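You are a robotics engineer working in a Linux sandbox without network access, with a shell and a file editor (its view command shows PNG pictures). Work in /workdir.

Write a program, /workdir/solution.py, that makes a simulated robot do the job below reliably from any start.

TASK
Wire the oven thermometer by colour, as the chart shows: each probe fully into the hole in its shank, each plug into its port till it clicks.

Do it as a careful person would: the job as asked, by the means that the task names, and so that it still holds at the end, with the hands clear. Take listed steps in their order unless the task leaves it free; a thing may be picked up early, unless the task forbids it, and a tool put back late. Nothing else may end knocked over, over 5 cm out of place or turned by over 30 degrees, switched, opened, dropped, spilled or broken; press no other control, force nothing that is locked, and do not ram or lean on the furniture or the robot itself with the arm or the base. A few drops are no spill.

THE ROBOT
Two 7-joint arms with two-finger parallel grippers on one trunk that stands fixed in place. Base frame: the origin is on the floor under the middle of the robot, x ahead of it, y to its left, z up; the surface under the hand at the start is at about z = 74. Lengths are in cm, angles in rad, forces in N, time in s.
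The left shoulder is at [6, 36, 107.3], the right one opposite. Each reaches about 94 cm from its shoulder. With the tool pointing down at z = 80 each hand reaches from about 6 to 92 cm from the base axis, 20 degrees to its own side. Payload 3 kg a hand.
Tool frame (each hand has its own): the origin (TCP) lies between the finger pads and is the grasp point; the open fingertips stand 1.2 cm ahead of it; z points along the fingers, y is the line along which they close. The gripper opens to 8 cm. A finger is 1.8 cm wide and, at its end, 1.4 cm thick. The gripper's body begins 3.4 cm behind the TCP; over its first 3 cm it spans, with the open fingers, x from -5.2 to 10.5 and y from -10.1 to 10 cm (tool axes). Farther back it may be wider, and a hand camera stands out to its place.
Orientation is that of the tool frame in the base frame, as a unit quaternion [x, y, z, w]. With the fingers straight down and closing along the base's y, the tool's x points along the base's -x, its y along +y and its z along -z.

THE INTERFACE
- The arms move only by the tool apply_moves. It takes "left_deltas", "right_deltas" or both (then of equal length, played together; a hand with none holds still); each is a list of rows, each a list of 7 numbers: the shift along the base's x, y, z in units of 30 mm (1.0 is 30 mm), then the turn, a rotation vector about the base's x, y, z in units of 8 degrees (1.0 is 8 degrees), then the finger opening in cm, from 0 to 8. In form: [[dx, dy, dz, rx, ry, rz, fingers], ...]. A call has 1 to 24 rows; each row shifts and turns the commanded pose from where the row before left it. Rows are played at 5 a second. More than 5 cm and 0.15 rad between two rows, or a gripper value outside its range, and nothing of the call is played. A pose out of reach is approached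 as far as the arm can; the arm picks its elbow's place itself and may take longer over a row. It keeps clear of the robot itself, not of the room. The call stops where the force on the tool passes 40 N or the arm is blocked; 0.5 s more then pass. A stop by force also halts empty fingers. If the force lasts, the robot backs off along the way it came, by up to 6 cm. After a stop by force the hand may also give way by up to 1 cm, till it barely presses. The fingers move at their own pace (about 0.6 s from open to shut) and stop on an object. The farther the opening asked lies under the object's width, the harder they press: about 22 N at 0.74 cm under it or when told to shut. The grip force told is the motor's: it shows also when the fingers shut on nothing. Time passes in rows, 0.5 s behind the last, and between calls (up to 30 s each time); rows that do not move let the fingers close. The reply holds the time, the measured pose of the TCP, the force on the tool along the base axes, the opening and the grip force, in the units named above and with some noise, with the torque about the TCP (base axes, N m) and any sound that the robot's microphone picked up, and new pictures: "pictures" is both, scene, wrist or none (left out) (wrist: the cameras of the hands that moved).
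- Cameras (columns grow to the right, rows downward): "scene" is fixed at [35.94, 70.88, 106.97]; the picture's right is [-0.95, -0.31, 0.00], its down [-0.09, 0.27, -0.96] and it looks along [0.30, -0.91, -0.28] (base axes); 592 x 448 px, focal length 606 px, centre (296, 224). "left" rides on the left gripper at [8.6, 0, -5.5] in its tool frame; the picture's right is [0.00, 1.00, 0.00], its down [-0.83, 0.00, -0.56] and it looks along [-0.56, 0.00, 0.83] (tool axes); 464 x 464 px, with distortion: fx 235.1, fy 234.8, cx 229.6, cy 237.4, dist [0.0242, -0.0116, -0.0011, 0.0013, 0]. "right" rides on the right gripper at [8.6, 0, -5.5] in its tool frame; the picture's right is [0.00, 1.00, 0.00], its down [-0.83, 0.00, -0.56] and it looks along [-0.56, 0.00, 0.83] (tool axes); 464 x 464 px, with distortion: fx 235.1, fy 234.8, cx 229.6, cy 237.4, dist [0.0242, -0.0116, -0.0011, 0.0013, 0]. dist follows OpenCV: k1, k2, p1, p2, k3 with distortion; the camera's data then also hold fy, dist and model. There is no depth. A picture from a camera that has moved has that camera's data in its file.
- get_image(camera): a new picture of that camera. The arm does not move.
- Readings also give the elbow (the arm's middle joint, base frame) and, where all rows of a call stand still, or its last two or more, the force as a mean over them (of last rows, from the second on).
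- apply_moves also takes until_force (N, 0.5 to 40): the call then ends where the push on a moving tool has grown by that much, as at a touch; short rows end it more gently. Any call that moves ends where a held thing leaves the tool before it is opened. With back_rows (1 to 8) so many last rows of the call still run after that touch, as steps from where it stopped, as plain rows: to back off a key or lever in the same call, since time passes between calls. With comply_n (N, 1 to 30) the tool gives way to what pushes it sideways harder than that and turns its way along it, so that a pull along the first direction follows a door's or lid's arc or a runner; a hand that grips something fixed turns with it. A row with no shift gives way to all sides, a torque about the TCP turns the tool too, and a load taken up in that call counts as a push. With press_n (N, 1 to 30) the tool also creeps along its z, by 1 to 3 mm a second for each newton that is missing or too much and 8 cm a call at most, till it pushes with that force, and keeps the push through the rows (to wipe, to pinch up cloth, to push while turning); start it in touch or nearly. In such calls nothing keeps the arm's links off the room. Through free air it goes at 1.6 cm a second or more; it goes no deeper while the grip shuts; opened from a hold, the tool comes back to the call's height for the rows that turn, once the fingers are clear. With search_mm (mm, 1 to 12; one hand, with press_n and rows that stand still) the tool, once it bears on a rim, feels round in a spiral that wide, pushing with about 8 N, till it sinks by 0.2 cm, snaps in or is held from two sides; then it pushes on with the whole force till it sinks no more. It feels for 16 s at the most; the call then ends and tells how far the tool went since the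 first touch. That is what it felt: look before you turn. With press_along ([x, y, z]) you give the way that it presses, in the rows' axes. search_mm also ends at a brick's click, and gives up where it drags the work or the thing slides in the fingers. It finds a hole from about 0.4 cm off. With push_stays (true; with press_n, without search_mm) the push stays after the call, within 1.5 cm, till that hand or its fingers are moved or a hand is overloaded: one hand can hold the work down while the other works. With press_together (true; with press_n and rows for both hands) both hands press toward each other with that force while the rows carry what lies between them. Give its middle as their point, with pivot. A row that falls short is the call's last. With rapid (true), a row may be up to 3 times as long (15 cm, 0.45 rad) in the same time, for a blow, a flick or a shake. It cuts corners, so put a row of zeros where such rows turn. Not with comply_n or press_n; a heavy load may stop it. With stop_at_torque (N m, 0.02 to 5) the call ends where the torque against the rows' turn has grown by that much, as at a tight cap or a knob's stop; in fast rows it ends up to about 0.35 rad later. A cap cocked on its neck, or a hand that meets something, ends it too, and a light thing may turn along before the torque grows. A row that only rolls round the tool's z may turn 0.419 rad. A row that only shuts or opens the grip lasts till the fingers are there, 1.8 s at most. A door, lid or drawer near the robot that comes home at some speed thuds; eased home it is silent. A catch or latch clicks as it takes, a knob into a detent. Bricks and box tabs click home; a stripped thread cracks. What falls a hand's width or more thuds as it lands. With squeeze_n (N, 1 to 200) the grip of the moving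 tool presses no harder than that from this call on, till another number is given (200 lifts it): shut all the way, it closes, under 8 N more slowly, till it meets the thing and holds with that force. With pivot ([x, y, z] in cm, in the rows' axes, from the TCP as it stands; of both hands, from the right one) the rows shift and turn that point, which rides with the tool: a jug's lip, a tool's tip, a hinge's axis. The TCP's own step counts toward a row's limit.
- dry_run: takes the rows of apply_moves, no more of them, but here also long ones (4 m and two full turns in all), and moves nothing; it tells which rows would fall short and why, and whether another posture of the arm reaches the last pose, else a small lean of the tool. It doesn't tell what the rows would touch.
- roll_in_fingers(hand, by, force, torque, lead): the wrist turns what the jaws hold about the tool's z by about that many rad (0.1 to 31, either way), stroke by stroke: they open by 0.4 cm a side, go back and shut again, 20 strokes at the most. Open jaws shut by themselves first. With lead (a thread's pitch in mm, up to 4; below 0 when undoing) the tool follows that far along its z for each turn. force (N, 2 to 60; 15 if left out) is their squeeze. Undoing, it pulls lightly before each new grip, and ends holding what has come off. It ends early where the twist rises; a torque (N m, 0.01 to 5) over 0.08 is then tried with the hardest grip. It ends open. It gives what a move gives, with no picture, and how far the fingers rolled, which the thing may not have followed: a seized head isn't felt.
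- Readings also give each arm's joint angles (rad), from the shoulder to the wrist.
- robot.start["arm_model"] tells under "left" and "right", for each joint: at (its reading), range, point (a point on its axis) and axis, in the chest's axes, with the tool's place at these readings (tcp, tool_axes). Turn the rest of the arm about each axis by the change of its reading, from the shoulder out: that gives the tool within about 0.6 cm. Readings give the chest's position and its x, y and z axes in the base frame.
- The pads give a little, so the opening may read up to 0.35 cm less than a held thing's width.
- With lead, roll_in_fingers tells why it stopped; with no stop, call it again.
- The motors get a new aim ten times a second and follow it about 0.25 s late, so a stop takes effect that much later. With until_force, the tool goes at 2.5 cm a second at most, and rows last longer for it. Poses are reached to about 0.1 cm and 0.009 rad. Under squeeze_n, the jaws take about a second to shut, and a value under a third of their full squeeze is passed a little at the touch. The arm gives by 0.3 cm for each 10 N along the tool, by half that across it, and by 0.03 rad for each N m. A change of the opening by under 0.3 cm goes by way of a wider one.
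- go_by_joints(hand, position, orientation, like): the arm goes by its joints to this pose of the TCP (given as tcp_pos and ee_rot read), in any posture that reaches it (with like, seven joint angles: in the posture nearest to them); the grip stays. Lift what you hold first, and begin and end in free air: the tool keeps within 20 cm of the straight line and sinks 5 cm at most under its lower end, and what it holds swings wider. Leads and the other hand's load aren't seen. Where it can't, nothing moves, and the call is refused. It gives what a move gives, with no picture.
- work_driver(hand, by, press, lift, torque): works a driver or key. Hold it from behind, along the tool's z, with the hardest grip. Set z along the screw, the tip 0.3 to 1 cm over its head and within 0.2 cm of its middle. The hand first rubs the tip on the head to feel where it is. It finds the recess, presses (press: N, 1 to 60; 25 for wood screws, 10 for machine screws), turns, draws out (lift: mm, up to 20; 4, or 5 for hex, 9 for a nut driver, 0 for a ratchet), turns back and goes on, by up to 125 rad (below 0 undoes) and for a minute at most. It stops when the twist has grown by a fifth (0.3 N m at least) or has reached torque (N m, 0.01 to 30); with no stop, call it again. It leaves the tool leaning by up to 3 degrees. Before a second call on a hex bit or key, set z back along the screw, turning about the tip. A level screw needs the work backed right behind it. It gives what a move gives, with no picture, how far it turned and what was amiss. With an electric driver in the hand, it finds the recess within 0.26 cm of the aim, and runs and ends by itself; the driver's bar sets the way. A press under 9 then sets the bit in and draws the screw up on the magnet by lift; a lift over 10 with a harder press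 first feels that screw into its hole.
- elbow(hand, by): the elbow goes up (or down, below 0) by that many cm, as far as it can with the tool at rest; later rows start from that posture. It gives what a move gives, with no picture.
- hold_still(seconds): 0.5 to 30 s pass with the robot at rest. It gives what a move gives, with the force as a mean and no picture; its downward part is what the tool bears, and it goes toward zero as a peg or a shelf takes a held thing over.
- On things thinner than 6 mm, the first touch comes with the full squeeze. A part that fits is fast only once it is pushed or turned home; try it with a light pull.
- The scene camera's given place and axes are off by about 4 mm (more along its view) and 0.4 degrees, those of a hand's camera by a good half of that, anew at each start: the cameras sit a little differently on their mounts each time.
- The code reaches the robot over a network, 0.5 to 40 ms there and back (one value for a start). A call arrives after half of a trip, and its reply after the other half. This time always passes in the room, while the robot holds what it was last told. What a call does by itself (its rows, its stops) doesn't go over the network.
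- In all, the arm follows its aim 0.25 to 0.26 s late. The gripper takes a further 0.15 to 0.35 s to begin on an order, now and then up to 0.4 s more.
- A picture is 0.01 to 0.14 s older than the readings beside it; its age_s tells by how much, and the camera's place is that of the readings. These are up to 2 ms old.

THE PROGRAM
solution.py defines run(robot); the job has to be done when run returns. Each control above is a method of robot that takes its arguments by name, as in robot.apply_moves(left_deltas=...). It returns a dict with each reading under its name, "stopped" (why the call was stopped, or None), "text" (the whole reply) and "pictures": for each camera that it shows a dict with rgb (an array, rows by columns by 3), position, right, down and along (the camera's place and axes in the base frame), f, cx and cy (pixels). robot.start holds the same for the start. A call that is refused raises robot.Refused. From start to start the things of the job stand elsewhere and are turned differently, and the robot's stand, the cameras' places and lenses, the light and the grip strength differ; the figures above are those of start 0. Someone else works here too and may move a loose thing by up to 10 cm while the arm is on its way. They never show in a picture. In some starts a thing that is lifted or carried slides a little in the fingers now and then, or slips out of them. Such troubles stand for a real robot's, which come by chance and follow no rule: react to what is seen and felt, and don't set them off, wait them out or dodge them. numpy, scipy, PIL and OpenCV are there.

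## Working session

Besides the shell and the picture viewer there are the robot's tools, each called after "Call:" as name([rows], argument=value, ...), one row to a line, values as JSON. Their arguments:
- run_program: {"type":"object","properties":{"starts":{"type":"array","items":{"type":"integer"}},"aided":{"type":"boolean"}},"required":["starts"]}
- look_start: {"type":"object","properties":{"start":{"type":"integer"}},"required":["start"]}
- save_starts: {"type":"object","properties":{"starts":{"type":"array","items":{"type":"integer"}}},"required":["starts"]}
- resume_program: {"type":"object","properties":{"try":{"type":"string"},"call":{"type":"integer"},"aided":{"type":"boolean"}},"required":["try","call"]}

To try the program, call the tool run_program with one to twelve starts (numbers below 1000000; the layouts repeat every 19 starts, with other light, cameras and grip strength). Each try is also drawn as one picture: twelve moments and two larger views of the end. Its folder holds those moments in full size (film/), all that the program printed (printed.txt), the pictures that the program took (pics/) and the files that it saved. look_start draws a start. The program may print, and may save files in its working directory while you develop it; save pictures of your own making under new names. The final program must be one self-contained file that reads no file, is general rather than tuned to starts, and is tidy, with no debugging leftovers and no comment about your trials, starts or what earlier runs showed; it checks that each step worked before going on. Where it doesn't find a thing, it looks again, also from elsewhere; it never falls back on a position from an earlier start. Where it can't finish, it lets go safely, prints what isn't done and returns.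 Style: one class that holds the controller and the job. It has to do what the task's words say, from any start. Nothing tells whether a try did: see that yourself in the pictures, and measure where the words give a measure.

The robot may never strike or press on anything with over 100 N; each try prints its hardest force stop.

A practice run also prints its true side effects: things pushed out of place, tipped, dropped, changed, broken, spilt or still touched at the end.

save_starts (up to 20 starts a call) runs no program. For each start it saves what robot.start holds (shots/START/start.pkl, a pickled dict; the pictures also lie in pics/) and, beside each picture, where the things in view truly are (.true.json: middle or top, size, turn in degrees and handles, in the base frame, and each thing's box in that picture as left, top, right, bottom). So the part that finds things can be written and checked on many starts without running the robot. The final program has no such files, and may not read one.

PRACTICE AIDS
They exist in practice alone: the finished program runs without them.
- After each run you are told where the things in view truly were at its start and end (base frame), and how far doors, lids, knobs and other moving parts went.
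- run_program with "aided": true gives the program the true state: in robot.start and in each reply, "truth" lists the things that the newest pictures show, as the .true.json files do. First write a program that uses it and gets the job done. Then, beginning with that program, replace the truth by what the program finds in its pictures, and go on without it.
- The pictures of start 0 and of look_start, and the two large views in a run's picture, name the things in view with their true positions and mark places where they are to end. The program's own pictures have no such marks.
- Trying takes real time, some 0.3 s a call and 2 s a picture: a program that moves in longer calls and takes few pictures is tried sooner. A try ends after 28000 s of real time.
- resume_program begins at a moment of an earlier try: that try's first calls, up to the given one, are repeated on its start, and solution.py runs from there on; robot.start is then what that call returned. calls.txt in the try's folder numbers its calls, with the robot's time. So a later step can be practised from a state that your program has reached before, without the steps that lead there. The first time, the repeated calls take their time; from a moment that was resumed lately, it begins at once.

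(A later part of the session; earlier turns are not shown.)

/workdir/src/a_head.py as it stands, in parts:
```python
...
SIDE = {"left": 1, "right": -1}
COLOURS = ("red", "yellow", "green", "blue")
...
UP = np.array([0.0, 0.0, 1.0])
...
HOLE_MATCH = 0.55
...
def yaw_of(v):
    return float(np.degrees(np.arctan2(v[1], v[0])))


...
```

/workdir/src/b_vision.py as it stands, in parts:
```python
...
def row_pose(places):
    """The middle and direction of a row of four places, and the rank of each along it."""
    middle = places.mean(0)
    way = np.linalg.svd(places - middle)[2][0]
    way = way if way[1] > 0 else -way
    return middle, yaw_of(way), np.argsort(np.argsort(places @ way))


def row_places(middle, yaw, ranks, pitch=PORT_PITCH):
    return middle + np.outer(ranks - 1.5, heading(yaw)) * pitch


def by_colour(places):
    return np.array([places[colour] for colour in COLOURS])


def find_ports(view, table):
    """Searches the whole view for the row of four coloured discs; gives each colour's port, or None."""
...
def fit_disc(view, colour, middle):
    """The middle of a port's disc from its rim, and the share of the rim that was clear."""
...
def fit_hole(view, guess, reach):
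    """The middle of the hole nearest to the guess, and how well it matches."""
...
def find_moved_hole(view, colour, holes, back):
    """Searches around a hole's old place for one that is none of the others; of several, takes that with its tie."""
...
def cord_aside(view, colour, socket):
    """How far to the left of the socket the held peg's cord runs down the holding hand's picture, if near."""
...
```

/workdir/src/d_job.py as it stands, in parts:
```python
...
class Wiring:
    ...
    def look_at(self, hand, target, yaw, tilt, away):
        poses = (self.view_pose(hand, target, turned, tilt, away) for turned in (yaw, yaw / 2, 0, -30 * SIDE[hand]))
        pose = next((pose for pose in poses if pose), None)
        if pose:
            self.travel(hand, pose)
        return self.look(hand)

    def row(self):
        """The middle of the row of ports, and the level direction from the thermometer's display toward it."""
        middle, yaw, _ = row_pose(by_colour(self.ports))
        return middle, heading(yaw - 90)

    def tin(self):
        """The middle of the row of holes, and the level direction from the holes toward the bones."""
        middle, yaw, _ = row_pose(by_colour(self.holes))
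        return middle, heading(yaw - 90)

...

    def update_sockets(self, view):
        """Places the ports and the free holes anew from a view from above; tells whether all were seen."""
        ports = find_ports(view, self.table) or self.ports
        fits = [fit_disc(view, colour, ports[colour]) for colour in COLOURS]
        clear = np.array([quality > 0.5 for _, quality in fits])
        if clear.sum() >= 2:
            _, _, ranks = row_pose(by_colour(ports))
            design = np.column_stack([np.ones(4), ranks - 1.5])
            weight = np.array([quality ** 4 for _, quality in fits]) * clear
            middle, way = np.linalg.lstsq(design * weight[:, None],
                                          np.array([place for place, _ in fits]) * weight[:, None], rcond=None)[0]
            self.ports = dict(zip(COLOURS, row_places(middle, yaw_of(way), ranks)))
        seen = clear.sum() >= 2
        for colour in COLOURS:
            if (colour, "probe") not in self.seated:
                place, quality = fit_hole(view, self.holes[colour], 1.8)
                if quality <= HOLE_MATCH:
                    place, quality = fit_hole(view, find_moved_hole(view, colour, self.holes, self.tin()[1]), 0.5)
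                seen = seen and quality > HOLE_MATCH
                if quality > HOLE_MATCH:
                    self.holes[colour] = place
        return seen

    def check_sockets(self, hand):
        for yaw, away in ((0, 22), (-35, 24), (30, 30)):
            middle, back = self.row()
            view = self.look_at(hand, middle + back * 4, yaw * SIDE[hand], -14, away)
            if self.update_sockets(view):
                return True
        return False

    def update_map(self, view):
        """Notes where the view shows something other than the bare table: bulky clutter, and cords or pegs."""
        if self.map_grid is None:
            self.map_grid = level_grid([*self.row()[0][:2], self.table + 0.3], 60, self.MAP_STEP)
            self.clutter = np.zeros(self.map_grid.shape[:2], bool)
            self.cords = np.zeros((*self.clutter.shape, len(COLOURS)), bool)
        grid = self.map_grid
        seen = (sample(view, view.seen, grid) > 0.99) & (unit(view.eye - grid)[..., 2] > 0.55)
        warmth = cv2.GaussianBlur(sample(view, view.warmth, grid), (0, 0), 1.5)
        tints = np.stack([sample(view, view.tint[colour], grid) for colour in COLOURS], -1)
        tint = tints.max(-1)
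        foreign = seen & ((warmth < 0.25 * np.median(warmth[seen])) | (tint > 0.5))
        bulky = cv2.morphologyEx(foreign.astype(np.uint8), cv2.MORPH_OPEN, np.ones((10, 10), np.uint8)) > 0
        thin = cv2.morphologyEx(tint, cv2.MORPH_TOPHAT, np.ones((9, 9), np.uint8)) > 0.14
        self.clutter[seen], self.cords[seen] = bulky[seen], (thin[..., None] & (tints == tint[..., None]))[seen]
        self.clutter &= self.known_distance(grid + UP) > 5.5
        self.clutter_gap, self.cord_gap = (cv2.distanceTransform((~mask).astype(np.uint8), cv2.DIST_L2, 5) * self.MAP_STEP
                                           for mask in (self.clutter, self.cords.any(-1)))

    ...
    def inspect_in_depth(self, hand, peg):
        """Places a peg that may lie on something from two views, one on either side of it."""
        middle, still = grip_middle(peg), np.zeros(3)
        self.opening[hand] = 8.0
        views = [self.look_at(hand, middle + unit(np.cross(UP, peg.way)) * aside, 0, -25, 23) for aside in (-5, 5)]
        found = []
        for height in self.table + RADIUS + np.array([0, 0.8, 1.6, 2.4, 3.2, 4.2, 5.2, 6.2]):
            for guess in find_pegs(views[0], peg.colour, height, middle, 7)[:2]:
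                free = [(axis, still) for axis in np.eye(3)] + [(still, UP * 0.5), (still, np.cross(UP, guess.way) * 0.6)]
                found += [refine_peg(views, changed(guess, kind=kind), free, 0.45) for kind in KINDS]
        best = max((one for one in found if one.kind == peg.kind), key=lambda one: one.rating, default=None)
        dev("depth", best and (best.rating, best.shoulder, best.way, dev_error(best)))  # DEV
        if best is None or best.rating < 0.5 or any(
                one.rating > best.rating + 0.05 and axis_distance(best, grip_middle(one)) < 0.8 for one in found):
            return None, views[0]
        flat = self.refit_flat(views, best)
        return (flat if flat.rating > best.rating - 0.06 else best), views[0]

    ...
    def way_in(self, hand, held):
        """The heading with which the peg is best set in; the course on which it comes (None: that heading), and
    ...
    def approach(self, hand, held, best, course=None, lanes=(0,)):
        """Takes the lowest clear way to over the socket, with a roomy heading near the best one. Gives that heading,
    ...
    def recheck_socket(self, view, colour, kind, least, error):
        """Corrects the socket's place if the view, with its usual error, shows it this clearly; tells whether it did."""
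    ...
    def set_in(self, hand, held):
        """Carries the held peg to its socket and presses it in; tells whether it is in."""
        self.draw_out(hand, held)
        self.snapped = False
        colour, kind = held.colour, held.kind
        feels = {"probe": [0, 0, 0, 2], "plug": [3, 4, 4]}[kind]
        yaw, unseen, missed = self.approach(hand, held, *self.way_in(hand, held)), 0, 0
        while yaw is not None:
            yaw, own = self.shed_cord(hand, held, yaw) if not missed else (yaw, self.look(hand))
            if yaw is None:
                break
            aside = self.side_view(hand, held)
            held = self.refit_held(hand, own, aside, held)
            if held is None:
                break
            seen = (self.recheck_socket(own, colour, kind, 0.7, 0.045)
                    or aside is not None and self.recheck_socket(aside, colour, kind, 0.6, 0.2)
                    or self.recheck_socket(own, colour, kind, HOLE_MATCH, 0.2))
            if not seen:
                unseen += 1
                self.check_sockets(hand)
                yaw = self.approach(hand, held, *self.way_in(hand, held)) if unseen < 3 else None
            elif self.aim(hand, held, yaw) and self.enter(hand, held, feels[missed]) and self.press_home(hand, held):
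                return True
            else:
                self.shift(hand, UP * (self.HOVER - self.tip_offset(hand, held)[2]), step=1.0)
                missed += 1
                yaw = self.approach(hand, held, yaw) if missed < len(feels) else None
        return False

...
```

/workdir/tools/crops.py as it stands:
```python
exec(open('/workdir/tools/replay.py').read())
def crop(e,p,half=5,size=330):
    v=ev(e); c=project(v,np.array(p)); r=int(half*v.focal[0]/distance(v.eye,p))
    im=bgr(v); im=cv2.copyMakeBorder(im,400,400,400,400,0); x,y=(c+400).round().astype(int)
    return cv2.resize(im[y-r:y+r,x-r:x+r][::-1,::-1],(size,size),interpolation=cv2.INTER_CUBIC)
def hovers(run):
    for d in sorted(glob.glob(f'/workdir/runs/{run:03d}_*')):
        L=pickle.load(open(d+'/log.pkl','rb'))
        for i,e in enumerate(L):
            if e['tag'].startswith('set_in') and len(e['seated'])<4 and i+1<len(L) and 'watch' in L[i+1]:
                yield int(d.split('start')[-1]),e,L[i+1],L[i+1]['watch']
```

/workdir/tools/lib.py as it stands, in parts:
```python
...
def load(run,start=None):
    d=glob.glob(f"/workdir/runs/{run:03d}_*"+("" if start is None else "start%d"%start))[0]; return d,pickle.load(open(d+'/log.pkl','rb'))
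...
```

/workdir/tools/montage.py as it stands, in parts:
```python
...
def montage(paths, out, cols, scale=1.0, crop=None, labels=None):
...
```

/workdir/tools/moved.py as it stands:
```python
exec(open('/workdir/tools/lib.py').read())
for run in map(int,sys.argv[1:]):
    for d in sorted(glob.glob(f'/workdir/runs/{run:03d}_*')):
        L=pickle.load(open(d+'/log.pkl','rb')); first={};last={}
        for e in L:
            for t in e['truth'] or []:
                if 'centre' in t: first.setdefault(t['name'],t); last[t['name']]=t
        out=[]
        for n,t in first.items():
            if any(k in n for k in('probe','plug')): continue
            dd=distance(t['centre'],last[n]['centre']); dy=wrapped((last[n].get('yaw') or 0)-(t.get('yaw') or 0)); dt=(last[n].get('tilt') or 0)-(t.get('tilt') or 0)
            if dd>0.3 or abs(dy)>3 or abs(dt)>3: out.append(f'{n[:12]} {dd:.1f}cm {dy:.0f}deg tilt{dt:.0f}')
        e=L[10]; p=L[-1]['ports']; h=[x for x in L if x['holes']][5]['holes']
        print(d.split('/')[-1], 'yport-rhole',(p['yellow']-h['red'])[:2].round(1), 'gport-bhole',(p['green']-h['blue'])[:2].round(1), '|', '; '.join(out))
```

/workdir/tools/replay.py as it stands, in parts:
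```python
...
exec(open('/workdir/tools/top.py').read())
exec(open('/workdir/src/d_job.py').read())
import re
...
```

```bash
cd /workdir && for r in 11 17 24 27; do python3 tools/brief.py $r | grep -o "==.*\|\(sock0\.[0-6][^ ]* \)\+\(sock[^ ]* \)*[^ ]* [^ ]*" | tr '\n' '|' | sed 's/== /\n/g' | grep sock | cut -c1-260; done
```

```text
011_start11|sock0.39/1.04 <[423 775s]|
011_start14|sock0.67/0.04 sock0.74/0.02 aim0.01 met1.41|
011_start2|sock0.64/0.02 sock0.69/0.03 aim0.04 met0.21|sock0.68/0.03 sock0.72/0.04 aim0.03 met1.33|
011_start3|sock0.32/1.01 sock0.36/0.61 sock0.32/1.01 C17/-45/0 W26/115/5|
011_start6|sock0.59/0.03 sock0.81/0.09 aim0.07 met1.51|
017_start20|sock0.63/0.03 sock0.97/0.14 aim0.01 met0.27|
017_start26|sock0.58/0.06 sock0.74/0.08 aim0.02 met1.34|sock0.48/0.06 sock0.63/0.05 aim0.05 met1.31|sock0.00/0.00 sock0.00/0.00 sock0.00/0.00 C11/-62/0 W26/115/6|sock0.00/0.00 sock0.00/0.03 sock0.00/0.00 aim0.08 met0.12|
017_start28|sock0.69/0.04 sock0.70/0.01 aim0.05 met1.38|sock0.60/0.04 sock0.72/0.04 aim0.01 met1.27|
017_start32|sock0.61/0.02 sock0.71/0.06 aim0.09 met0.16|sock0.63/0.03 sock0.69/0.04 aim0.07 met1.50|sock0.38/0.80 <[392 706s]|
017_start33|sock0.42/0.10 sock0.65/0.13 aim0.03 met1.45|
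024_start29|sock0.29/1.15 <[306 546s]|
024_start35|sock0.69/0.03 aim0.05 met1.34|sock0.69/0.02 sock0.37/0.03 sock0.69/0.02 aim0.04 met1.34|
024_start36|sock0.53/0.04 sock0.51/0.04 sock0.53/0.04 C17/21/0 W29/78/4|sock0.62/0.02 sock0.50/0.06 sock0.62/0.02 aim0.11 met1.24|sock0.61/0.01 sock0.64/0.02 aim0.11 met1.34|
024_start41|sock0.64/0.06 sock0.43/0.01 sock0.64/0.06 aim0.12 met0.08|sock0.69/0.03 sock0.44/0.05 sock0.69/0.03 aim0.06 met1.28|
024_start51|sock0.44/0.07 sock0.52/0.06 sock0.44/0.07 C17/45/0 W26/115/4|
024_start70|sock0.27/0.97 sock0.70/0.09 aim0.02 met1.30|sock0.41/0.11 sock0.63/0.02 aim0.05 met0.10|sock0.32/0.72 sock0.68/0.04 aim0.08 met1.38|sock0.37/0.50 <[465 865s]|
027_start108|sock0.28/0.71 sock0.41/0.14 sock0.28/0.71 C17/-0/0 T-1.1|sock0.43/0.06 sock0.31/0.05 sock0.43/0.06 aim0.13 met1.40|
027_start54|sock0.36/1.35 sock0.32/0.71 sock0.36/1.35 C17/-45/0 T-1.7|sock0.34/1.33 sock0.30/0.66 sock0.34/1.33 aim0.01 met1.00|
027_start58|sock0.32/1.12 <[403 708s]|
027_start77|sock0.23/1.70 <[357 629s]|
027_start89|sock0.27/0.73 sock0.29/1.46 sock0.27/0.73 C17/-2/0 T-1.1|sock0.67/0.03 sock0.44/0.09 sock0.67/0.03 aim0.08 met1.40|
```

```bash
cd /workdir && python3 - <<'E'
p='src/d_job.py'; s=open(p).read()
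a=s.index('    def update_sockets('); b=s.index('    def update_map(')
s=s[:a]+'''    def update_sockets(self, view):
        """Places the ports and the free holes anew from a view from above; gives those that it could place."""
        ports = find_ports(view, self.table) or self.ports
        places, clear = (np.array(part) for part in zip(*(fit_disc(view, colour, ports[colour]) for colour in COLOURS)))
        seen = set()
        if (clear > 0.5).sum() >= 2:
            ranks = row_pose(by_colour(ports))[2]
            weight = (clear ** 4 * (clear > 0.5))[:, None]
            middle, way = np.linalg.lstsq(np.column_stack([np.ones(4), ranks - 1.5]) * weight, places * weight, None)[0]
            self.ports = dict(zip(COLOURS, row_places(middle, yaw_of(way), ranks)))
            seen = {(colour, "plug") for colour in COLOURS}
        for colour in COLOURS:
            if (colour, "probe") not in self.seated:
                place, quality = fit_hole(view, self.holes[colour], 1.8)
                if quality <= HOLE_MATCH:
                    place, quality = fit_hole(view, find_moved_hole(view, colour, self.holes, self.tin()[1]), 0.5)
                if quality > HOLE_MATCH:
                    self.holes[colour] = place
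                    seen.add((colour, "probe"))
        return seen

    def check_sockets(self, hand, wanted):
        """Looks from above till these sockets are placed anew; tells whether they are."""
        wanted = set(wanted)
        for yaw, away in ((0, 22), (-35, 24), (30, 30)):
            if wanted:
                middle, back = self.row()
                wanted -= self.update_sockets(self.look_at(hand, middle + back * 4, yaw * SIDE[hand], -14, away))
        return not wanted

'''+s[b:]
s=s.replace('''                self.opening[hand] = 8.0
                self.check_sockets(hand)
''','''                self.opening[hand] = 8.0
                self.check_sockets(hand, [(colour, kind) for colour in loose])
''')
s=s.replace('yaw, unseen, missed = self.approach(hand, held, *self.way_in(hand, held)), 0, 0','yaw, missed, placed = self.approach(hand, held, *self.way_in(hand, held)), 0, False')
s=s.replace('''            if not seen:
                unseen += 1
                self.check_sockets(hand)
                yaw = self.approach(hand, held, *self.way_in(hand, held)) if unseen < 3 else None
''','''            if not (seen or placed):
                placed = self.check_sockets(hand, [(colour, kind)])
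                yaw = self.approach(hand, held, *self.way_in(hand, held)) if placed else None
''')
s=s.replace('''                missed += 1
                yaw = self''','''                missed, placed = missed + 1, False
                yaw = self''')
s=s.replace('''                    or self.recheck_socket(own, colour, kind, HOLE_MATCH, 0.2))''','''                    or self.recheck_socket(own, colour, kind, 0.5, 0.2))''')
open(p,'w').write(s)
E
tools/build.sh dev
```

```text
1629 solution.py
```

Call:
run_program(starts=[127,96,73,42,44,46,47,48,53,55,57,75], aided=true)

```text
start 127: the program ran to its end; ended at 655 s after 378 calls; force stops 0; side effects: none; picture: runs/028_start127/film.png
truly, at the start (base frame, cm): red probe lead middle [81.5, 22.8, 74.2]; red plug middle [71.1, 33.0, 74.6], turned 52.0 degrees; red probe middle [69.8, 28.9, 74.6], turned 51.0 degrees; yellow probe lead middle [70.3, 14.8, 76.0]; yellow plug middle [57.2, 20.1, 74.6], turned 73.0 degrees; yellow probe middle [57.6, 15.8, 74.6], turned 73.0 degrees; green probe lead middle [76.5, -17.4, 74.2]; green plug middle [63.8, -9.9, 74.6], turned 70.0 degrees; green probe middle [63.9, -14.2, 74.6], turned 70.0 degrees; blue probe lead middle [63.9, -33.8, 74.2]; blue plug middle [52.9, -23.9, 74.6], turned 55.0 degrees; blue probe middle [52.0, -28.1, 74.6], turned 55.0 degrees; oven thermometer middle [64.5, 3.1, 75.6], turned -88.0 degrees; red-tied lamb shank middle [79.3, 11.3, 77.2], turned 0.0 degrees; blue-tied lamb shank middle [79.3, -9.1, 77.2], turned 0.0 degrees; yellow-tied lamb shank middle [79.3, 4.5, 77.2], turned 0.0 degrees
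truly, at the end (base frame, cm): red probe lead middle [75.5, 11.5, 81.4]; red plug middle [65.8, 7.8, 78.4], turned -88.0 degrees; red probe middle [76.1, 11.2, 80.6], turned 86.0 degrees; yellow probe lead middle [76.7, 6.7, 83.5]; yellow plug middle [66.0, 4.7, 78.3], turned -88.0 degrees; yellow probe middle [76.0, 4.4, 80.6], turned 113.0 degrees; green probe lead middle [73.6, -4.6, 80.7]; green plug middle [66.2, 1.7, 78.4], turned 123.0 degrees; green probe middle [76.0, -2.3, 80.6], turned 94.0 degrees; blue probe lead middle [71.3, -5.8, 79.8]; blue plug middle [66.3, -1.5, 78.3], turned 152.0 degrees; blue probe middle [76.1, -9.2, 80.6], turned 95.0 degrees; red tomato half middle [63.5, 45.3, 75.7], turned 90.0 degrees; yellow tomato half middle [70.1, 45.3, 75.7], turned 90.0 degrees; green tea towel middle [48.8, -54.1, 76.0], its own corners [[49.5, -39.9, 74.1], [41.2, -53.8, 74.1], [58.3, -62.8, 74.1], [52.0, -46.0, 74.3]], 23% lying open; slate board middle [73.5, 48.7, 74.3], turned -90.0 degrees
Done: all four probes and plugs are in.

start 96: the program ran to its end; ended at 577 s after 336 calls; force stops 0; side effects: none; picture: runs/028_start96/film.png
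truly, at the start (base frame, cm): red probe lead middle [75.6, 34.0, 74.2]; red plug middle [61.8, 39.2, 74.6], turned 77.0 degrees; red probe middle [62.4, 34.9, 74.6], turned 77.0 degrees; yellow probe lead middle [78.1, 24.6, 74.2]; yellow plug middle [64.7, 29.7, 74.6], turned 68.0 degrees; yellow probe middle [64.6, 25.4, 74.6], turned 67.0 degrees; green probe lead middle [62.6, 2.4, 75.5]; green plug middle [51.7, -6.2, 74.6], turned 129.0 degrees; green probe middle [55.5, -8.3, 74.6], turned 129.0 degrees; blue probe lead middle [76.3, -16.8, 74.2]; blue plug middle [62.0, -20.3, 74.6], turned 111.0 degrees; blue probe middle [64.9, -23.5, 74.6], turned 111.0 degrees; oven thermometer middle [62.7, 7.5, 75.6], turned -84.0 degrees; red-tied lamb shank middle [79.0, 16.8, 77.2], turned -1.0 degrees; yellow-tied lamb shank middle [78.9, 10.0, 77.2], turned -1.0 degrees; red tomato half middle [63.5, 50.3, 75.7], turned 90.0 degrees
truly, at the end (base frame, cm): red probe lead middle [73.6, 19.6, 80.3]; red plug middle [64.0, 12.3, 78.3], turned -154.0 degrees; red probe middle [75.7, 16.8, 80.6], turned 85.0 degrees; yellow probe lead middle [72.7, 10.1, 81.2]; yellow plug middle [64.3, 9.2, 78.3], turned -153.0 degrees; yellow probe middle [75.8, 10.0, 80.6], turned 110.0 degrees; green probe lead middle [68.3, 7.5, 82.4]; green plug middle [64.6, 6.1, 78.3], turned 155.0 degrees; green probe middle [75.7, 3.2, 80.6], turned 94.0 degrees; blue probe lead middle [75.1, -2.9, 81.1]; blue plug middle [64.9, 3.0, 78.3], turned 63.0 degrees; blue probe middle [75.6, -3.7, 80.6], turned 67.0 degrees; yellow tomato half middle [70.1, 50.3, 75.7], turned 90.0 degrees; green tea towel middle [48.8, -49.1, 76.0], its own corners [[49.5, -34.9, 74.1], [41.2, -48.7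, 74.1], [58.4, -57.7, 74.1], [52.0, -41.0, 74.3]], 23% lying open; slate board middle [73.5, 53.7, 74.3], turned -90.0 degrees; goat cheese round middle [76.8, 50.3, 75.7], turned -120.0 degrees
Done: all four probes and plugs are in.

start 73: the program ran to its end; ended at 646 s after 356 calls; force stops 0; side effects: none; picture: runs/028_start73/film.png
truly, at the start (base frame, cm): red probe lead middle [80.1, 36.5, 74.2]; red plug middle [66.5, 30.9, 74.6], turned 120.0 degrees; red probe middle [69.9, 28.3, 74.6], turned 118.0 degrees; yellow probe lead middle [63.0, 23.0, 74.2]; yellow plug middle [48.6, 20.1, 74.6], turned 109.0 degrees; yellow probe middle [51.4, 16.8, 74.6], turned 109.0 degrees; green probe lead middle [69.0, -23.5, 74.3]; green plug middle [58.6, -13.0, 74.6], turned 52.0 degrees; green probe middle [57.4, -17.1, 74.6], turned 52.0 degrees; blue probe lead middle [73.6, -25.4, 74.3]; blue plug middle [59.2, -28.7, 74.6], turned 111.0 degrees; blue probe middle [62.0, -31.9, 74.6], turned 110.0 degrees; blue-tied lamb shank middle [74.4, -10.4, 77.2], turned -3.0 degrees; green-tied lamb shank middle [74.7, -3.6, 77.2], turned -3.0 degrees; oven thermometer middle [58.5, 0.8, 75.6], turned -88.0 degrees; red tomato half middle [58.5, 45.3, 75.7], turned 90.0 degrees
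truly, at the end (base frame, cm): red probe lead middle [70.0, 12.2, 80.0]; red plug middle [60.1, 5.5, 78.3], turned -64.0 degrees; red probe middle [72.4, 10.1, 80.6], turned 81.0 degrees; yellow probe lead middle [68.6, 7.9, 82.0]; yellow plug middle [60.2, 2.4, 78.3], turned -59.0 degrees; yellow probe middle [72.0, 3.2, 80.6], turned 110.0 degrees; green probe lead middle [65.6, -6.4, 80.1]; green plug middle [60.3, -0.7, 78.3], turned 62.0 degrees; green probe middle [71.5, -3.5, 80.6], turned 1.0 degrees; blue probe lead middle [65.7, -9.9, 80.1]; blue plug middle [60.4, -3.8, 78.3], turned -115.0 degrees; blue probe middle [71.2, -10.3, 80.6], turned 92.0 degrees; red tomato half middle [58.5, 45.3, 75.7], turned 90.0 degrees; yellow tomato half middle [65.1, 45.3, 75.7], turned 90.0 degrees; goat cheese round middle [71.8, 45.3, 75.7], turned -120.0 degrees; green tea towel middle [43.8, -54.1, 76.0], its own corners [[44.5, -39.9, 74.1], [36.2, -53.7, 74.1], [53.4, -62.7, 74.1], [47.0, -46.0, 74.3]], 23% lying open
Done: all four probes and plugs are in.

start 42: the program ran to its end; ended at 598 s after 344 calls; force stops 0; side effects: none; picture: runs/028_start42/film.png
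truly, at the start (base frame, cm): red probe lead middle [73.7, 31.7, 74.2]; red plug middle [59.1, 32.3, 74.6], turned 92.0 degrees; red probe middle [61.0, 28.4, 74.6], turned 108.0 degrees; yellow probe lead middle [64.8, 23.6, 74.2]; yellow plug middle [51.0, 18.6, 74.6], turned 118.0 degrees; yellow probe middle [54.2, 15.7, 74.6], turned 118.0 degrees; green probe lead middle [55.2, -20.2, 74.2]; green plug middle [43.2, -11.8, 74.6], turned 63.0 degrees; green probe middle [42.7, -16.1, 74.6], turned 62.0 degrees; blue probe lead middle [55.4, -35.1, 74.2]; blue plug middle [42.5, -27.9, 74.6], turned 68.0 degrees; blue probe middle [42.5, -32.2, 74.6], turned 68.0 degrees; red-tied lamb shank middle [69.3, 11.3, 77.2], turned 0.0 degrees; blue-tied lamb shank middle [69.3, -9.1, 77.2], turned 0.0 degrees; yellow-tied lamb shank middle [69.3, 4.5, 77.2], turned 0.0 degrees; oven thermometer middle [54.6, -1.6, 75.6], turned -90.0 degrees
truly, at the end (base frame, cm): red probe lead middle [64.7, 11.9, 80.2]; red plug middle [56.4, 3.1, 78.3], turned -34.0 degrees; red probe middle [66.2, 11.2, 80.6], turned 86.0 degrees; yellow probe lead middle [65.2, 8.8, 82.7]; yellow plug middle [56.4, 0.0, 78.3], turned -52.0 degrees; yellow probe middle [66.1, 4.5, 80.6], turned 112.0 degrees; green probe lead middle [64.2, -6.9, 84.7]; green plug middle [56.4, -3.1, 78.3], turned -28.0 degrees; green probe middle [66.0, -2.4, 80.6], turned 96.0 degrees; blue probe lead middle [62.7, -9.1, 80.7]; blue plug middle [56.5, -6.2, 78.3], turned 36.0 degrees; blue probe middle [66.1, -9.2, 80.9], turned 93.0 degrees; yellow tomato half middle [60.1, 45.3, 75.7], turned 90.0 degrees; goat cheese round middle [66.8, 45.3, 75.7], turned -120.0 degrees; slate board middle [63.5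, 48.7, 74.3], turned -90.0 degrees; green tea towel middle [38.8, -54.1, 76.0], its own corners [[39.5, -39.9, 74.1], [31.2, -53.7, 74.1], [48.4, -62.7, 74.1], [42.0, -46.0, 74.3]], 23% lying open
Not done: the blue probe is in, but may not be fully home.

start 44: the program ran to its end; ended at 573 s after 329 calls; force stops 0; side effects: none; picture: runs/028_start44/film.png
truly, at the start (base frame, cm): red probe lead middle [67.9, 28.3, 74.2]; red plug middle [53.2, 26.0, 74.6], turned 120.0 degrees; red probe middle [56.6, 23.2, 74.6], turned 120.0 degrees; yellow probe lead middle [64.3, 9.2, 74.2]; yellow plug middle [51.6, 9.8, 74.6], turned 68.0 degrees; yellow probe middle [51.6, 5.5, 74.6], turned 68.0 degrees; green probe lead middle [65.2, -27.9, 74.4]; green plug middle [51.9, -22.7, 74.6], turned 71.0 degrees; green probe middle [52.1, -27.0, 74.6], turned 71.0 degrees; blue probe lead middle [75.2, -29.3, 74.2]; blue plug middle [61.1, -27.4, 74.6], turned 122.0 degrees; blue probe middle [64.6, -30.0, 74.6], turned 122.0 degrees; blue-tied lamb shank middle [79.4, -15.5, 77.2], turned -2.0 degrees; oven thermometer middle [63.1, -4.3, 75.6], turned -91.0 degrees; green-tied lamb shank middle [79.6, -8.7, 77.2], turned -2.0 degrees; red-tied lamb shank middle [80.0, 4.9, 77.2], turned -2.0 degrees
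truly, at the end (base frame, cm): red probe lead middle [74.4, 7.2, 79.9]; red plug middle [64.9, 0.3, 78.3], turned -63.0 degrees; red probe middle [76.8, 4.9, 80.6], turned 84.0 degrees; yellow probe lead middle [72.2, 3.8, 79.9]; yellow plug middle [64.9, -2.8, 78.3], turned 27.0 degrees; yellow probe middle [76.7, -1.9, 80.6], turned 110.0 degrees; green probe lead middle [73.9, -11.9, 80.7]; green plug middle [64.8, -5.9, 78.3], turned 63.0 degrees; green probe middle [76.4, -8.8, 80.6], turned -24.0 degrees; blue probe lead middle [72.7, -17.3, 80.3]; blue plug middle [64.7, -9.0, 78.3], turned 151.0 degrees; blue probe middle [76.3, -15.5, 80.6], turned 92.0 degrees; red tomato half middle [63.5, 40.3, 75.7], turned 90.0 degrees; yellow tomato half middle [70.1, 40.3, 75.7], turned 90.0 degrees; green tea towel middle [48.8, -59.1, 76.0], its own corners [[49.5, -44.9, 74.1], [41.2, -58.7, 74.1], [58.4, -67.7, 74.1], [52.0, -51.0, 74.3]], 23% lying open; yellow tomato half middle [63.5, 47.1, 75.7], turned 90.0 degrees
Done: all four probes and plugs are in.

start 46: the program ran to its end; ended at 700 s after 377 calls; force stops 0; side effects: none; picture: runs/028_start46/film.png
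truly, at the start (base frame, cm): red probe lead middle [59.7, 35.0, 74.2]; red plug middle [44.9, 33.8, 74.6], turned 116.0 degrees; red probe middle [48.1, 30.9, 74.6], turned 116.0 degrees; yellow probe lead middle [61.7, 22.7, 74.2]; yellow plug middle [47.0, 22.5, 74.6], turned 98.0 degrees; yellow probe middle [49.1, 18.8, 74.6], turned 98.0 degrees; green probe lead middle [57.0, -14.0, 74.2]; green plug middle [43.9, -7.3, 74.6], turned 89.0 degrees; green probe middle [45.4, -11.4, 74.6], turned 88.0 degrees; blue probe lead middle [57.4, -29.7, 74.2]; blue plug middle [44.6, -22.3, 74.6], turned 67.0 degrees; blue probe middle [44.6, -26.6, 74.6], turned 67.0 degrees; red-tied lamb shank middle [67.6, 10.8, 77.2], turned 1.0 degrees; blue-tied lamb shank middle [68.0, -9.6, 77.2], turned 1.0 degrees; yellow-tied lamb shank middle [67.7, 4.0, 77.2], turned 1.0 degrees; serving tray middle [65.5, -52.5, 75.2], turned -90.0 degrees
truly, at the end (base frame, cm): red probe lead middle [63.8, 12.9, 80.1]; red plug middle [53.7, 7.3, 78.3], turned -60.0 degrees; red probe middle [64.4, 10.7, 80.6], turned 89.0 degrees; yellow probe lead middle [65.3, 6.6, 80.8]; yellow plug middle [53.8, 4.2, 78.4], turned -149.0 degrees; yellow probe middle [64.6, 3.9, 80.6], turned 113.0 degrees; green probe lead middle [63.1, -7.2, 81.6]; green plug middle [54.0, 1.1, 78.3], turned 123.0 degrees; green probe middle [64.8, -2.9, 80.6], turned 95.0 degrees; blue probe lead middle [61.3, -5.8, 81.2]; blue plug middle [54.1, -2.0, 78.3], turned -26.0 degrees; blue probe middle [64.9, -9.6, 80.6], turned 126.0 degrees; red tomato half middle [53.5, 45.3, 75.7], turned 90.0 degrees; yellow tomato half middle [60.1, 45.3, 75.7], turned 90.0 degrees; yellow tomato half middle [53.5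, 52.1, 75.7], turned 90.0 degrees; goat cheese round middle [66.8, 45.3, 75.7], turned -120.0 degrees
Done: all four probes and plugs are in.

start 47: the program ran to its end; ended at 692 s after 382 calls; force stops 0; side effects: none; picture: runs/028_start47/film.png
truly, at the start (base frame, cm): red probe lead middle [76.8, 25.2, 74.2]; red plug middle [62.0, 25.4, 74.6], turned 96.0 degrees; red probe middle [64.1, 21.6, 74.6], turned 96.0 degrees; yellow probe lead middle [66.6, 13.4, 74.2]; yellow plug middle [53.7, 17.1, 74.6], turned 61.0 degrees; yellow probe middle [53.2, 12.8, 74.6], turned 61.0 degrees; green probe lead middle [59.4, -18.5, 74.3]; green plug middle [46.9, -14.1, 74.6], turned 120.0 degrees; green probe middle [50.3, -16.7, 74.6], turned 120.0 degrees; blue probe lead middle [60.9, -37.6, 74.2]; blue plug middle [48.8, -30.0, 74.6], turned 55.0 degrees; blue probe middle [47.8, -34.2, 74.6], turned 55.0 degrees; red-tied lamb shank middle [68.8, 6.5, 77.2], turned 1.0 degrees; yellow-tied lamb shank middle [68.9, -0.3, 77.2], turned 1.0 degrees; oven thermometer middle [53.0, -3.4, 75.6], turned -87.0 degrees; yellow tomato half middle [60.1, 40.3, 75.7], turned 90.0 degrees
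truly, at the end (base frame, cm): red probe lead middle [65.2, 7.3, 81.3]; red plug middle [54.5, 1.4, 78.3], turned -61.0 degrees; red probe middle [65.7, 6.4, 80.6], turned 86.0 degrees; yellow probe lead middle [61.8, 5.3, 81.7]; yellow plug middle [54.7, -1.7, 78.3], turned -62.0 degrees; yellow probe middle [65.8, -0.5, 80.6], turned 111.0 degrees; green probe lead middle [61.7, -11.2, 80.9]; green plug middle [54.9, -4.7, 78.3], turned 151.0 degrees; green probe middle [65.9, -7.2, 80.6], turned 96.0 degrees; blue probe lead middle [62.6, -9.4, 81.4]; blue plug middle [55.0, -7.8, 78.3], turned -29.0 degrees; blue probe middle [66.1, -14.1, 80.6], turned 128.0 degrees; slate board middle [63.5, 43.7, 74.3], turned -90.0 degrees; goat cheese round middle [73.5, 40.3, 75.7], turned 140.0 degrees; green tea towel middle [38.8, -59.1, 76.0], its own corners [[39.5, -44.9, 74.1], [31.2, -58.8, 74.1], [48.3, -67.8, 74.1], [42.0, -51.0, 74.3]], 23% lying open; blue-tied lamb shank middle [69.2, -13.9, 77.2], turned 2.0 degrees
Done: all four probes and plugs are in.

start 48: the program ran to its end; ended at 512 s after 284 calls; force stops 0; side effects: none; picture: runs/028_start48/film.png
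truly, at the start (base frame, cm): red probe lead middle [60.3, 32.9, 74.2]; red plug middle [47.5, 40.2, 74.6], turned 67.0 degrees; red probe middle [47.5, 35.9, 74.6], turned 67.0 degrees; yellow probe lead middle [59.3, 24.2, 74.3]; yellow plug middle [46.0, 24.2, 74.6], turned 89.0 degrees; yellow probe middle [47.6, 20.1, 74.6], turned 89.0 degrees; green probe lead middle [62.7, -5.2, 74.2]; green plug middle [48.0, -5.8, 74.6], turned 116.0 degrees; green probe middle [51.2, -8.7, 74.6], turned 116.0 degrees; blue probe lead middle [63.0, -13.3, 74.2]; blue plug middle [48.3, -14.2, 74.6], turned 101.0 degrees; blue probe middle [50.6, -17.8, 74.6], turned 101.0 degrees; blue-tied lamb shank middle [73.4, 0.4, 77.2], turned -5.0 degrees; oven thermometer middle [58.2, 11.0, 75.6], turned -90.0 degrees; green-tied lamb shank middle [74.1, 7.2, 77.2], turned -5.0 degrees; red-tied lamb shank middle [75.4, 20.8, 77.2], turned -5.0 degrees
truly, at the end (base frame, cm): red probe lead middle [68.0, 21.0, 80.0]; red plug middle [59.8, 15.9, 78.3], turned -62.0 degrees; red probe middle [72.2, 21.0, 80.6], turned 79.0 degrees; yellow probe lead middle [69.0, 18.2, 80.8]; yellow plug middle [59.8, 12.8, 78.3], turned -53.0 degrees; yellow probe middle [71.5, 14.2, 80.6], turned 109.0 degrees; green probe lead middle [68.0, 3.5, 83.9]; green plug middle [59.7, 9.7, 78.3], turned 59.0 degrees; green probe middle [70.9, 7.5, 80.6], turned 90.0 degrees; blue probe lead middle [68.8, 1.5, 81.0]; blue plug middle [59.7, 6.6, 78.4], turned 61.0 degrees; blue probe middle [70.3, 0.6, 80.6], turned 91.0 degrees; red tomato half middle [58.5, 55.3, 75.7], turned 90.0 degrees; green tea towel middle [43.8, -44.1, 76.0], its own corners [[44.5, -29.9, 74.1], [36.2, -43.8, 74.1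], [53.3, -52.8, 74.1], [47.0, -36.0, 74.3]], 23% lying open; slate board middle [68.5, 58.7, 74.3], turned -90.0 degrees; serving tray middle [70.5, -42.5, 75.2], turned -90.0 degrees
Done: all four probes and plugs are in.

start 53: the program ran to its end; ended at 541 s after 303 calls; force stops 0; side effects: none; picture: runs/028_start53/film.png
truly, at the start (base frame, cm): red probe lead middle [58.1, 36.6, 74.2]; red plug middle [45.9, 44.7, 74.6], turned 64.0 degrees; red probe middle [45.5, 40.4, 74.6], turned 64.0 degrees; yellow probe lead middle [52.4, 15.7, 75.4]; yellow plug middle [40.8, 23.8, 74.6], turned 63.0 degrees; yellow probe middle [40.4, 19.5, 74.6], turned 63.0 degrees; green probe lead middle [53.7, -15.3, 74.3]; green plug middle [41.9, -6.4, 74.6], turned 62.0 degrees; green probe middle [41.4, -10.7, 74.6], turned 62.0 degrees; blue probe lead middle [54.8, -12.6, 74.3]; blue plug middle [41.3, -18.7, 74.6], turned 122.0 degrees; blue probe middle [44.9, -21.2, 74.6], turned 118.0 degrees; blue-tied lamb shank middle [70.0, 1.6, 77.2], turned 0.0 degrees; red tomato half middle [53.5, 55.3, 75.7], turned 90.0 degrees; oven thermometer middle [53.9, 10.6, 75.6], turned -95.0 degrees; yellow tomato half middle [60.1, 55.3, 75.7], turned 90.0 degrees
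truly, at the end (base frame, cm): red probe lead middle [64.2, 23.9, 80.1]; red plug middle [56.1, 15.1, 78.3], turned -62.0 degrees; red probe middle [66.9, 21.7, 80.6], turned 87.0 degrees; yellow probe lead middle [65.0, 14.5, 80.0]; yellow plug middle [55.8, 12.0, 78.4], turned -62.0 degrees; yellow probe middle [66.9, 15.1, 80.6], turned 113.0 degrees; green probe lead middle [64.4, 7.8, 80.7]; green plug middle [55.5, 8.9, 78.3], turned 63.0 degrees; green probe middle [66.9, 8.3, 80.6], turned 96.0 degrees; blue probe lead middle [63.1, 1.4, 79.6]; blue plug middle [55.2, 5.8, 78.3], turned 61.0 degrees; blue probe middle [66.9, 1.5, 80.6], turned 95.0 degrees; red tomato half middle [53.5, 55.3, 75.7], turned 90.0 degrees; yellow tomato half middle [60.1, 55.3, 75.7], turned 90.0 degrees; yellow tomato half middle [53.5, 62.1, 75.7], turned 90.0 degrees; goat cheese round middle [66.8, 55.3, 75.7], turned -120.0 degrees
Done: all four probes and plugs are in.

start 55: the program ran to its end; ended at 584 s after 335 calls; force stops 0; side effects: none; picture: runs/028_start55/film.png
truly, at the start (base frame, cm): red probe lead middle [84.1, 33.5, 74.2]; red plug middle [69.7, 34.7, 74.6], turned 86.0 degrees; red probe middle [71.0, 30.5, 74.6], turned 86.0 degrees; yellow probe lead middle [61.3, 23.9, 74.2]; yellow plug middle [48.7, 28.6, 74.6], turned 57.0 degrees; yellow probe middle [47.9, 24.4, 74.6], turned 56.0 degrees; green probe lead middle [68.3, -11.0, 74.2]; green plug middle [53.9, -8.0, 74.6], turned 86.0 degrees; green probe middle [55.2, -12.1, 74.6], turned 86.0 degrees; blue probe lead middle [60.4, -21.3, 74.2]; blue plug middle [45.8, -18.8, 74.6], turned 87.0 degrees; blue probe middle [47.3, -22.9, 74.6], turned 87.0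 degrees; blue-tied lamb shank middle [74.0, -3.4, 77.2], turned -1.0 degrees; green-tied lamb shank middle [74.1, 3.4, 77.2], turned -1.0 degrees; red-tied lamb shank middle [74.2, 17.0, 77.2], turned -1.0 degrees; oven thermometer middle [57.3, 7.3, 75.6], turned -92.0 degrees
truly, at the end (base frame, cm): red probe lead middle [69.9, 19.1, 80.7]; red plug middle [59.1, 12.1, 78.3], turned -64.0 degrees; red probe middle [71.1, 17.0, 80.6], turned 105.0 degrees; yellow probe lead middle [66.5, 15.6, 80.1]; yellow plug middle [59.1, 9.0, 78.3], turned 12.0 degrees; yellow probe middle [71.0, 10.2, 80.6], turned 111.0 degrees; green probe lead middle [69.7, -0.9, 82.2]; green plug middle [59.0, 5.9, 78.3], turned -24.0 degrees; green probe middle [70.8, 3.2, 80.6], turned 93.0 degrees; blue probe lead middle [68.4, -4.5, 80.3]; blue plug middle [59.0, 2.8, 78.3], turned -27.0 degrees; blue probe middle [70.8, -3.4, 80.6], turned 70.0 degrees; yellow tomato half middle [65.1, 50.3, 75.7], turned 90.0 degrees; goat cheese round middle [71.8, 50.3, 75.7], turned -120.0 degrees; slate board middle [68.5, 53.7, 74.3], turned -90.0 degrees; green tea towel middle [43.8, -49.1, 76.0], its own corners [[44.5, -34.9, 74.1], [36.2, -48.7, 74.1], [53.4, -57.7, 74.1], [47.0, -41.0, 74.3]], 23% lying open
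Done: all four probes and plugs are in.

start 57: the program ran to its end; ended at 598 s after 338 calls; force stops 0; side effects: none; picture: runs/028_start57/film.png
truly, at the start (base frame, cm): red probe lead middle [61.5, 17.1, 74.2]; red plug middle [48.8, 21.0, 74.6], turned 59.0 degrees; red probe middle [48.1, 16.7, 74.6], turned 59.0 degrees; yellow probe lead middle [62.1, 10.3, 74.2]; yellow plug middle [48.6, 10.1, 74.6], turned 79.0 degrees; yellow probe middle [49.4, 5.9, 74.6], turned 79.0 degrees; green probe lead middle [68.5, -29.6, 74.2]; green plug middle [56.8, -20.8, 74.6], turned 60.0 degrees; green probe middle [56.2, -25.0, 74.6], turned 60.0 degrees; blue probe lead middle [59.6, -25.8, 74.5]; blue plug middle [45.6, -29.5, 74.6], turned 111.0 degrees; blue probe middle [48.5, -32.7, 74.6], turned 110.0 degrees; red-tied lamb shank middle [75.0, 5.1, 77.2], turned -4.0 degrees; red tomato half middle [58.5, 40.3, 75.7], turned 90.0 degrees; oven thermometer middle [58.2, -5.6, 75.6], turned -94.0 degrees; yellow-tied lamb shank middle [74.5, -1.6, 77.2], turned -4.0 degrees
truly, at the end (base frame, cm): red probe lead middle [67.3, 7.7, 80.0]; red plug middle [60.2, -1.0, 78.3], turned 30.0 degrees; red probe middle [71.8, 5.3, 80.6], turned 81.0 degrees; yellow probe lead middle [66.2, 1.4, 79.8]; yellow plug middle [60.0, -4.1, 78.3], turned -63.0 degrees; yellow probe middle [71.4, -1.5, 80.6], turned 108.0 degrees; green probe lead middle [69.1, -13.5, 82.5]; green plug middle [59.8, -7.2, 78.3], turned 66.0 degrees; green probe middle [70.9, -8.3, 80.6], turned 90.0 degrees; blue probe lead middle [68.8, -16.9, 79.6]; blue plug middle [59.7, -10.3, 78.3], turned -30.0 degrees; blue probe middle [70.2, -15.0, 80.6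], turned 91.0 degrees; green tea towel middle [43.8, -59.1, 76.0], its own corners [[44.5, -44.9, 74.1], [36.2, -58.7, 74.1], [53.4, -67.7, 74.1], [47.0, -51.0, 74.3]], 23% lying open; goat cheese round middle [71.8, 40.3, 75.7], turned -120.0 degrees; slate board middle [68.5, 43.7, 74.3], turned -90.0 degrees; serving tray middle [70.5, -57.5, 75.2], turned -90.0 degrees
Done: all four probes and plugs are in.

start 75: the program ran to its end; ended at 592 s after 339 calls; force stops 0; side effects: none; picture: runs/028_start75/film.png
truly, at the start (base frame, cm): red probe lead middle [81.2, 33.5, 74.2]; red plug middle [66.5, 31.6, 74.6], turned 105.0 degrees; red probe middle [69.1, 28.1, 74.6], turned 105.0 degrees; yellow probe lead middle [60.0, 16.8, 74.2]; yellow plug middle [45.6, 16.0, 74.6], turned 93.0 degrees; yellow probe middle [47.5, 12.1, 74.6], turned 93.0 degrees; green probe lead middle [59.1, -26.9, 74.3]; green plug middle [49.2, -15.9, 74.6], turned 52.0 degrees; green probe middle [48.1, -20.1, 74.6], turned 55.0 degrees; blue probe lead middle [63.6, -31.8, 74.3]; blue plug middle [49.7, -26.8, 74.6], turned 70.0 degrees; blue probe middle [50.4, -31.0, 74.6], turned 78.0 degrees; oven thermometer middle [56.2, -2.3, 75.6], turned -105.0 degrees; blue-tied lamb shank middle [72.8, -10.7, 77.2], turned -1.0 degrees; green-tied lamb shank middle [72.9, -3.9, 77.2], turned -1.0 degrees; red-tied lamb shank middle [73.0, 9.7, 77.2], turned -1.0 degrees
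truly, at the end (base frame, cm): red probe lead middle [67.8, 8.4, 80.6]; red plug middle [59.1, 1.7, 78.3], turned -58.0 degrees; red probe middle [69.9, 9.7, 80.6], turned 85.0 degrees; yellow probe lead middle [67.0, 1.9, 80.7]; yellow plug middle [58.3, -1.2, 78.3], turned -149.0 degrees; yellow probe middle [69.8, 2.9, 80.6], turned 113.0 degrees; green probe lead middle [68.5, -9.3, 81.5]; green plug middle [57.5, -4.2, 78.3], turned -18.0 degrees; green probe middle [69.7, -3.9, 80.6], turned 94.0 degrees; blue probe lead middle [67.8, -12.6, 79.9]; blue plug middle [56.6, -7.2, 78.3], turned -29.0 degrees; blue probe middle [69.7, -10.8, 80.6], turned 94.0 degrees; red tomato half middle [58.5, 45.3, 75.7], turned 90.0 degrees; green tea towel middle [43.8, -54.1, 76.0], its own corners [[44.5, -39.9, 74.1], [36.2, -53.7, 74.1], [53.4, -62.7, 74.1], [47.0, -46.0, 74.3]], 23% lying open; yellow tomato half middle [65.1, 45.3, 75.7], turned 90.0 degrees; goat cheese round middle [71.8, 45.3, 75.7], turned -120.0 degrees
Done: all four probes and plugs are in.
```

```bash
cd /workdir; python3 tools/moved.py 28; python3 tools/brief.py 28 42 100 | cut -c1-700 | sed -n 5,5p; for d in runs/028_*; do echo $d $(grep -c " met " $d/dev.txt) $(grep -c relocate $d/dev.txt); grep -h "shed (\|no watcher\|uncover.*((\|spread\|short\|STOP\|HEARD\|MOVED\|failed\|CAUGHT\|mistaken\|no plan\|regripped" $d/dev.txt | cut -c1-110; done
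```

```text
028_start127 yport-rhole [-10.2  -6.4] gport-bhole [-10.  11.] | 
028_start42 yport-rhole [ -9.8 -11.2] gport-bhole [-9.8  6.1] | blue-tied la 0.3cm 4deg tilt0
028_start44 yport-rhole [-12.   -7.7] gport-bhole [-11.5   9.6] | green-tied l 0.1cm 4deg tilt0; yellow tomat 9.5cm 0deg tilt0
028_start46 yport-rhole [-10.7  -6.4] gport-bhole [-11.1  10.8] | 
028_start47 yport-rhole [-11.1  -8. ] gport-bhole [-11.2   9.3] | 
028_start48 yport-rhole [-12.3  -8.4] gport-bhole [-10.4   8.8] | 
028_start53 yport-rhole [-11.1  -9.9] gport-bhole [-11.3   7.5] | 
028_start55 yport-rhole [-12.1  -8. ] gport-bhole [-11.9   9.3] | green-tied l 0.3cm 6deg tilt0; goat cheese  6.7cm 100deg tilt0
028_start57 yport-rhole [-11.9  -9.4] gport-bhole [-10.6   7.8] | 
028_start73 yport-rhole [-12.1  -7.7] gport-bhole [-10.9   9.6] | goat cheese  6.7cm 100deg tilt0
028_start75 yport-rhole [-11.7 -10.9] gport-bhole [-12.3   6.5] | 
028_start96 yport-rhole [-11.6  -7.6] gport-bhole [-11.    9.7] | 
 depth 124:br 0.57 reloc1.11 L2 depth 140:br 0.60 took1.12 C17/5/13 T-1.6 W29/102/6 fit0.64/0.21/1.82 p+1.5b2.90 sock0.89/0.03 aim0.04 met1.34 push(0.10,3.36,3N) push(0.13,3.48,5N) e5 e4 e1 304s] FAILED e True False
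runs/028_start127 10 6
[29 60s] uncover red ((left yellow probe))
[178 314s] spread green
[346 604s] mistaken blue plug [87.05 11.19 74.63] 0.47
runs/028_start42 10 3
runs/028_start44 11 2
runs/028_start46 9 6
runs/028_start47 8 8
runs/028_start48 8 1
[94 177s] short left ([70.6  13.96 82.07] 16.59 45.52) ([70.58 13.95 82.83] 16.70 45.91) (1.43 1.29 -1.00 1.86
runs/028_start53 9 2
runs/028_start55 8 4
[58 107s] shed ((0.50 -5.66) (1.40 14.34))
[68 126s] short left ([70.21 16.83 82.1 ] 14.21 45.28) ([70.23 16.81 82.91] 14.27 45.62) (1.08 0.93 -0.64 2.00
[145 255s] shed ((0.00 4.00) (2.40 -16.00))
[184 326s] short right ([69.97  3.06 82.09] 3.72 43.32) ([69.86  3.2  82.98] 3.81 44.09) (1.14 0.97 -0.68 1.77
[296 516s] short left ([ 52.    40.41 101.01] 0 0) ([ 51.8   40.3  101.64] 0.34 0.34) (-0.41 -0.20 0.31 2.44 0
runs/028_start57 9 5
[280 503s] CAUGHT
runs/028_start73 8 5
runs/028_start75 9 4
runs/028_start96 9 3
[53 100s] short left ([74.79 16.91 82.06] -5.71 45.73) ([74.79 16.89 82.84] -5.58 45.85) (0.49 0.81 -0.16 1.94
[136 239s] shed ((0.00 4.38) (0.60 -15.62))
[139 244s] shed ((0.00 4.38) (0.60 -15.62) (inf -22.62))
[199 349s] uncover yellow ((right green plug))
[325 562s] short right ([64.45  2.24 78.19] 62.08 45.17) ([64.47  2.22 79.04] 62.23 45.68) (-0.15 1.05 0.70 1.
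```

```bash
cd /workdir && cat > /tmp/w/t7.py <<'E'
exec(open('/workdir/tools/crops.py').read())
run=int(sys.argv[1]); ims={'red':[],'blue':[]};lab={'red':[],'blue':[]}
for d in sorted(glob.glob(f'/workdir/runs/{run:03d}_*')):
    L=pickle.load(open(d+'/log.pkl','rb')); s=int(d.split('start')[1]); final={}
    for e in L:
        for t in e['truth'] or []:
            if 'centre' in t: final[t['name']]=t
    for c,h in (('red','left'),('blue','right')):
        E=[e for e in L if e['tag'][:3] in('set','she') and e['cam']==h and (c,'probe') not in e['seated']]
        for e in (E[:1]+E[1:][-1:]):
            ims[c].append(crop(e,e['holes'][c]+UP*2.5,6.5,230)); lab[c].append(f"s{s} L{s%19} c{e['call']} {final[c+' probe']['centre'][2]} {cord_aside(ev(e),c,e['holes'][c]):.1f}")
montage(ims['red']+ims['blue'],'/workdir/view/a.png',8,1.0,None,labels=lab['red']+lab['blue'])
E
python3 /tmp/w/t7.py 28
```

```text
(no output)
```

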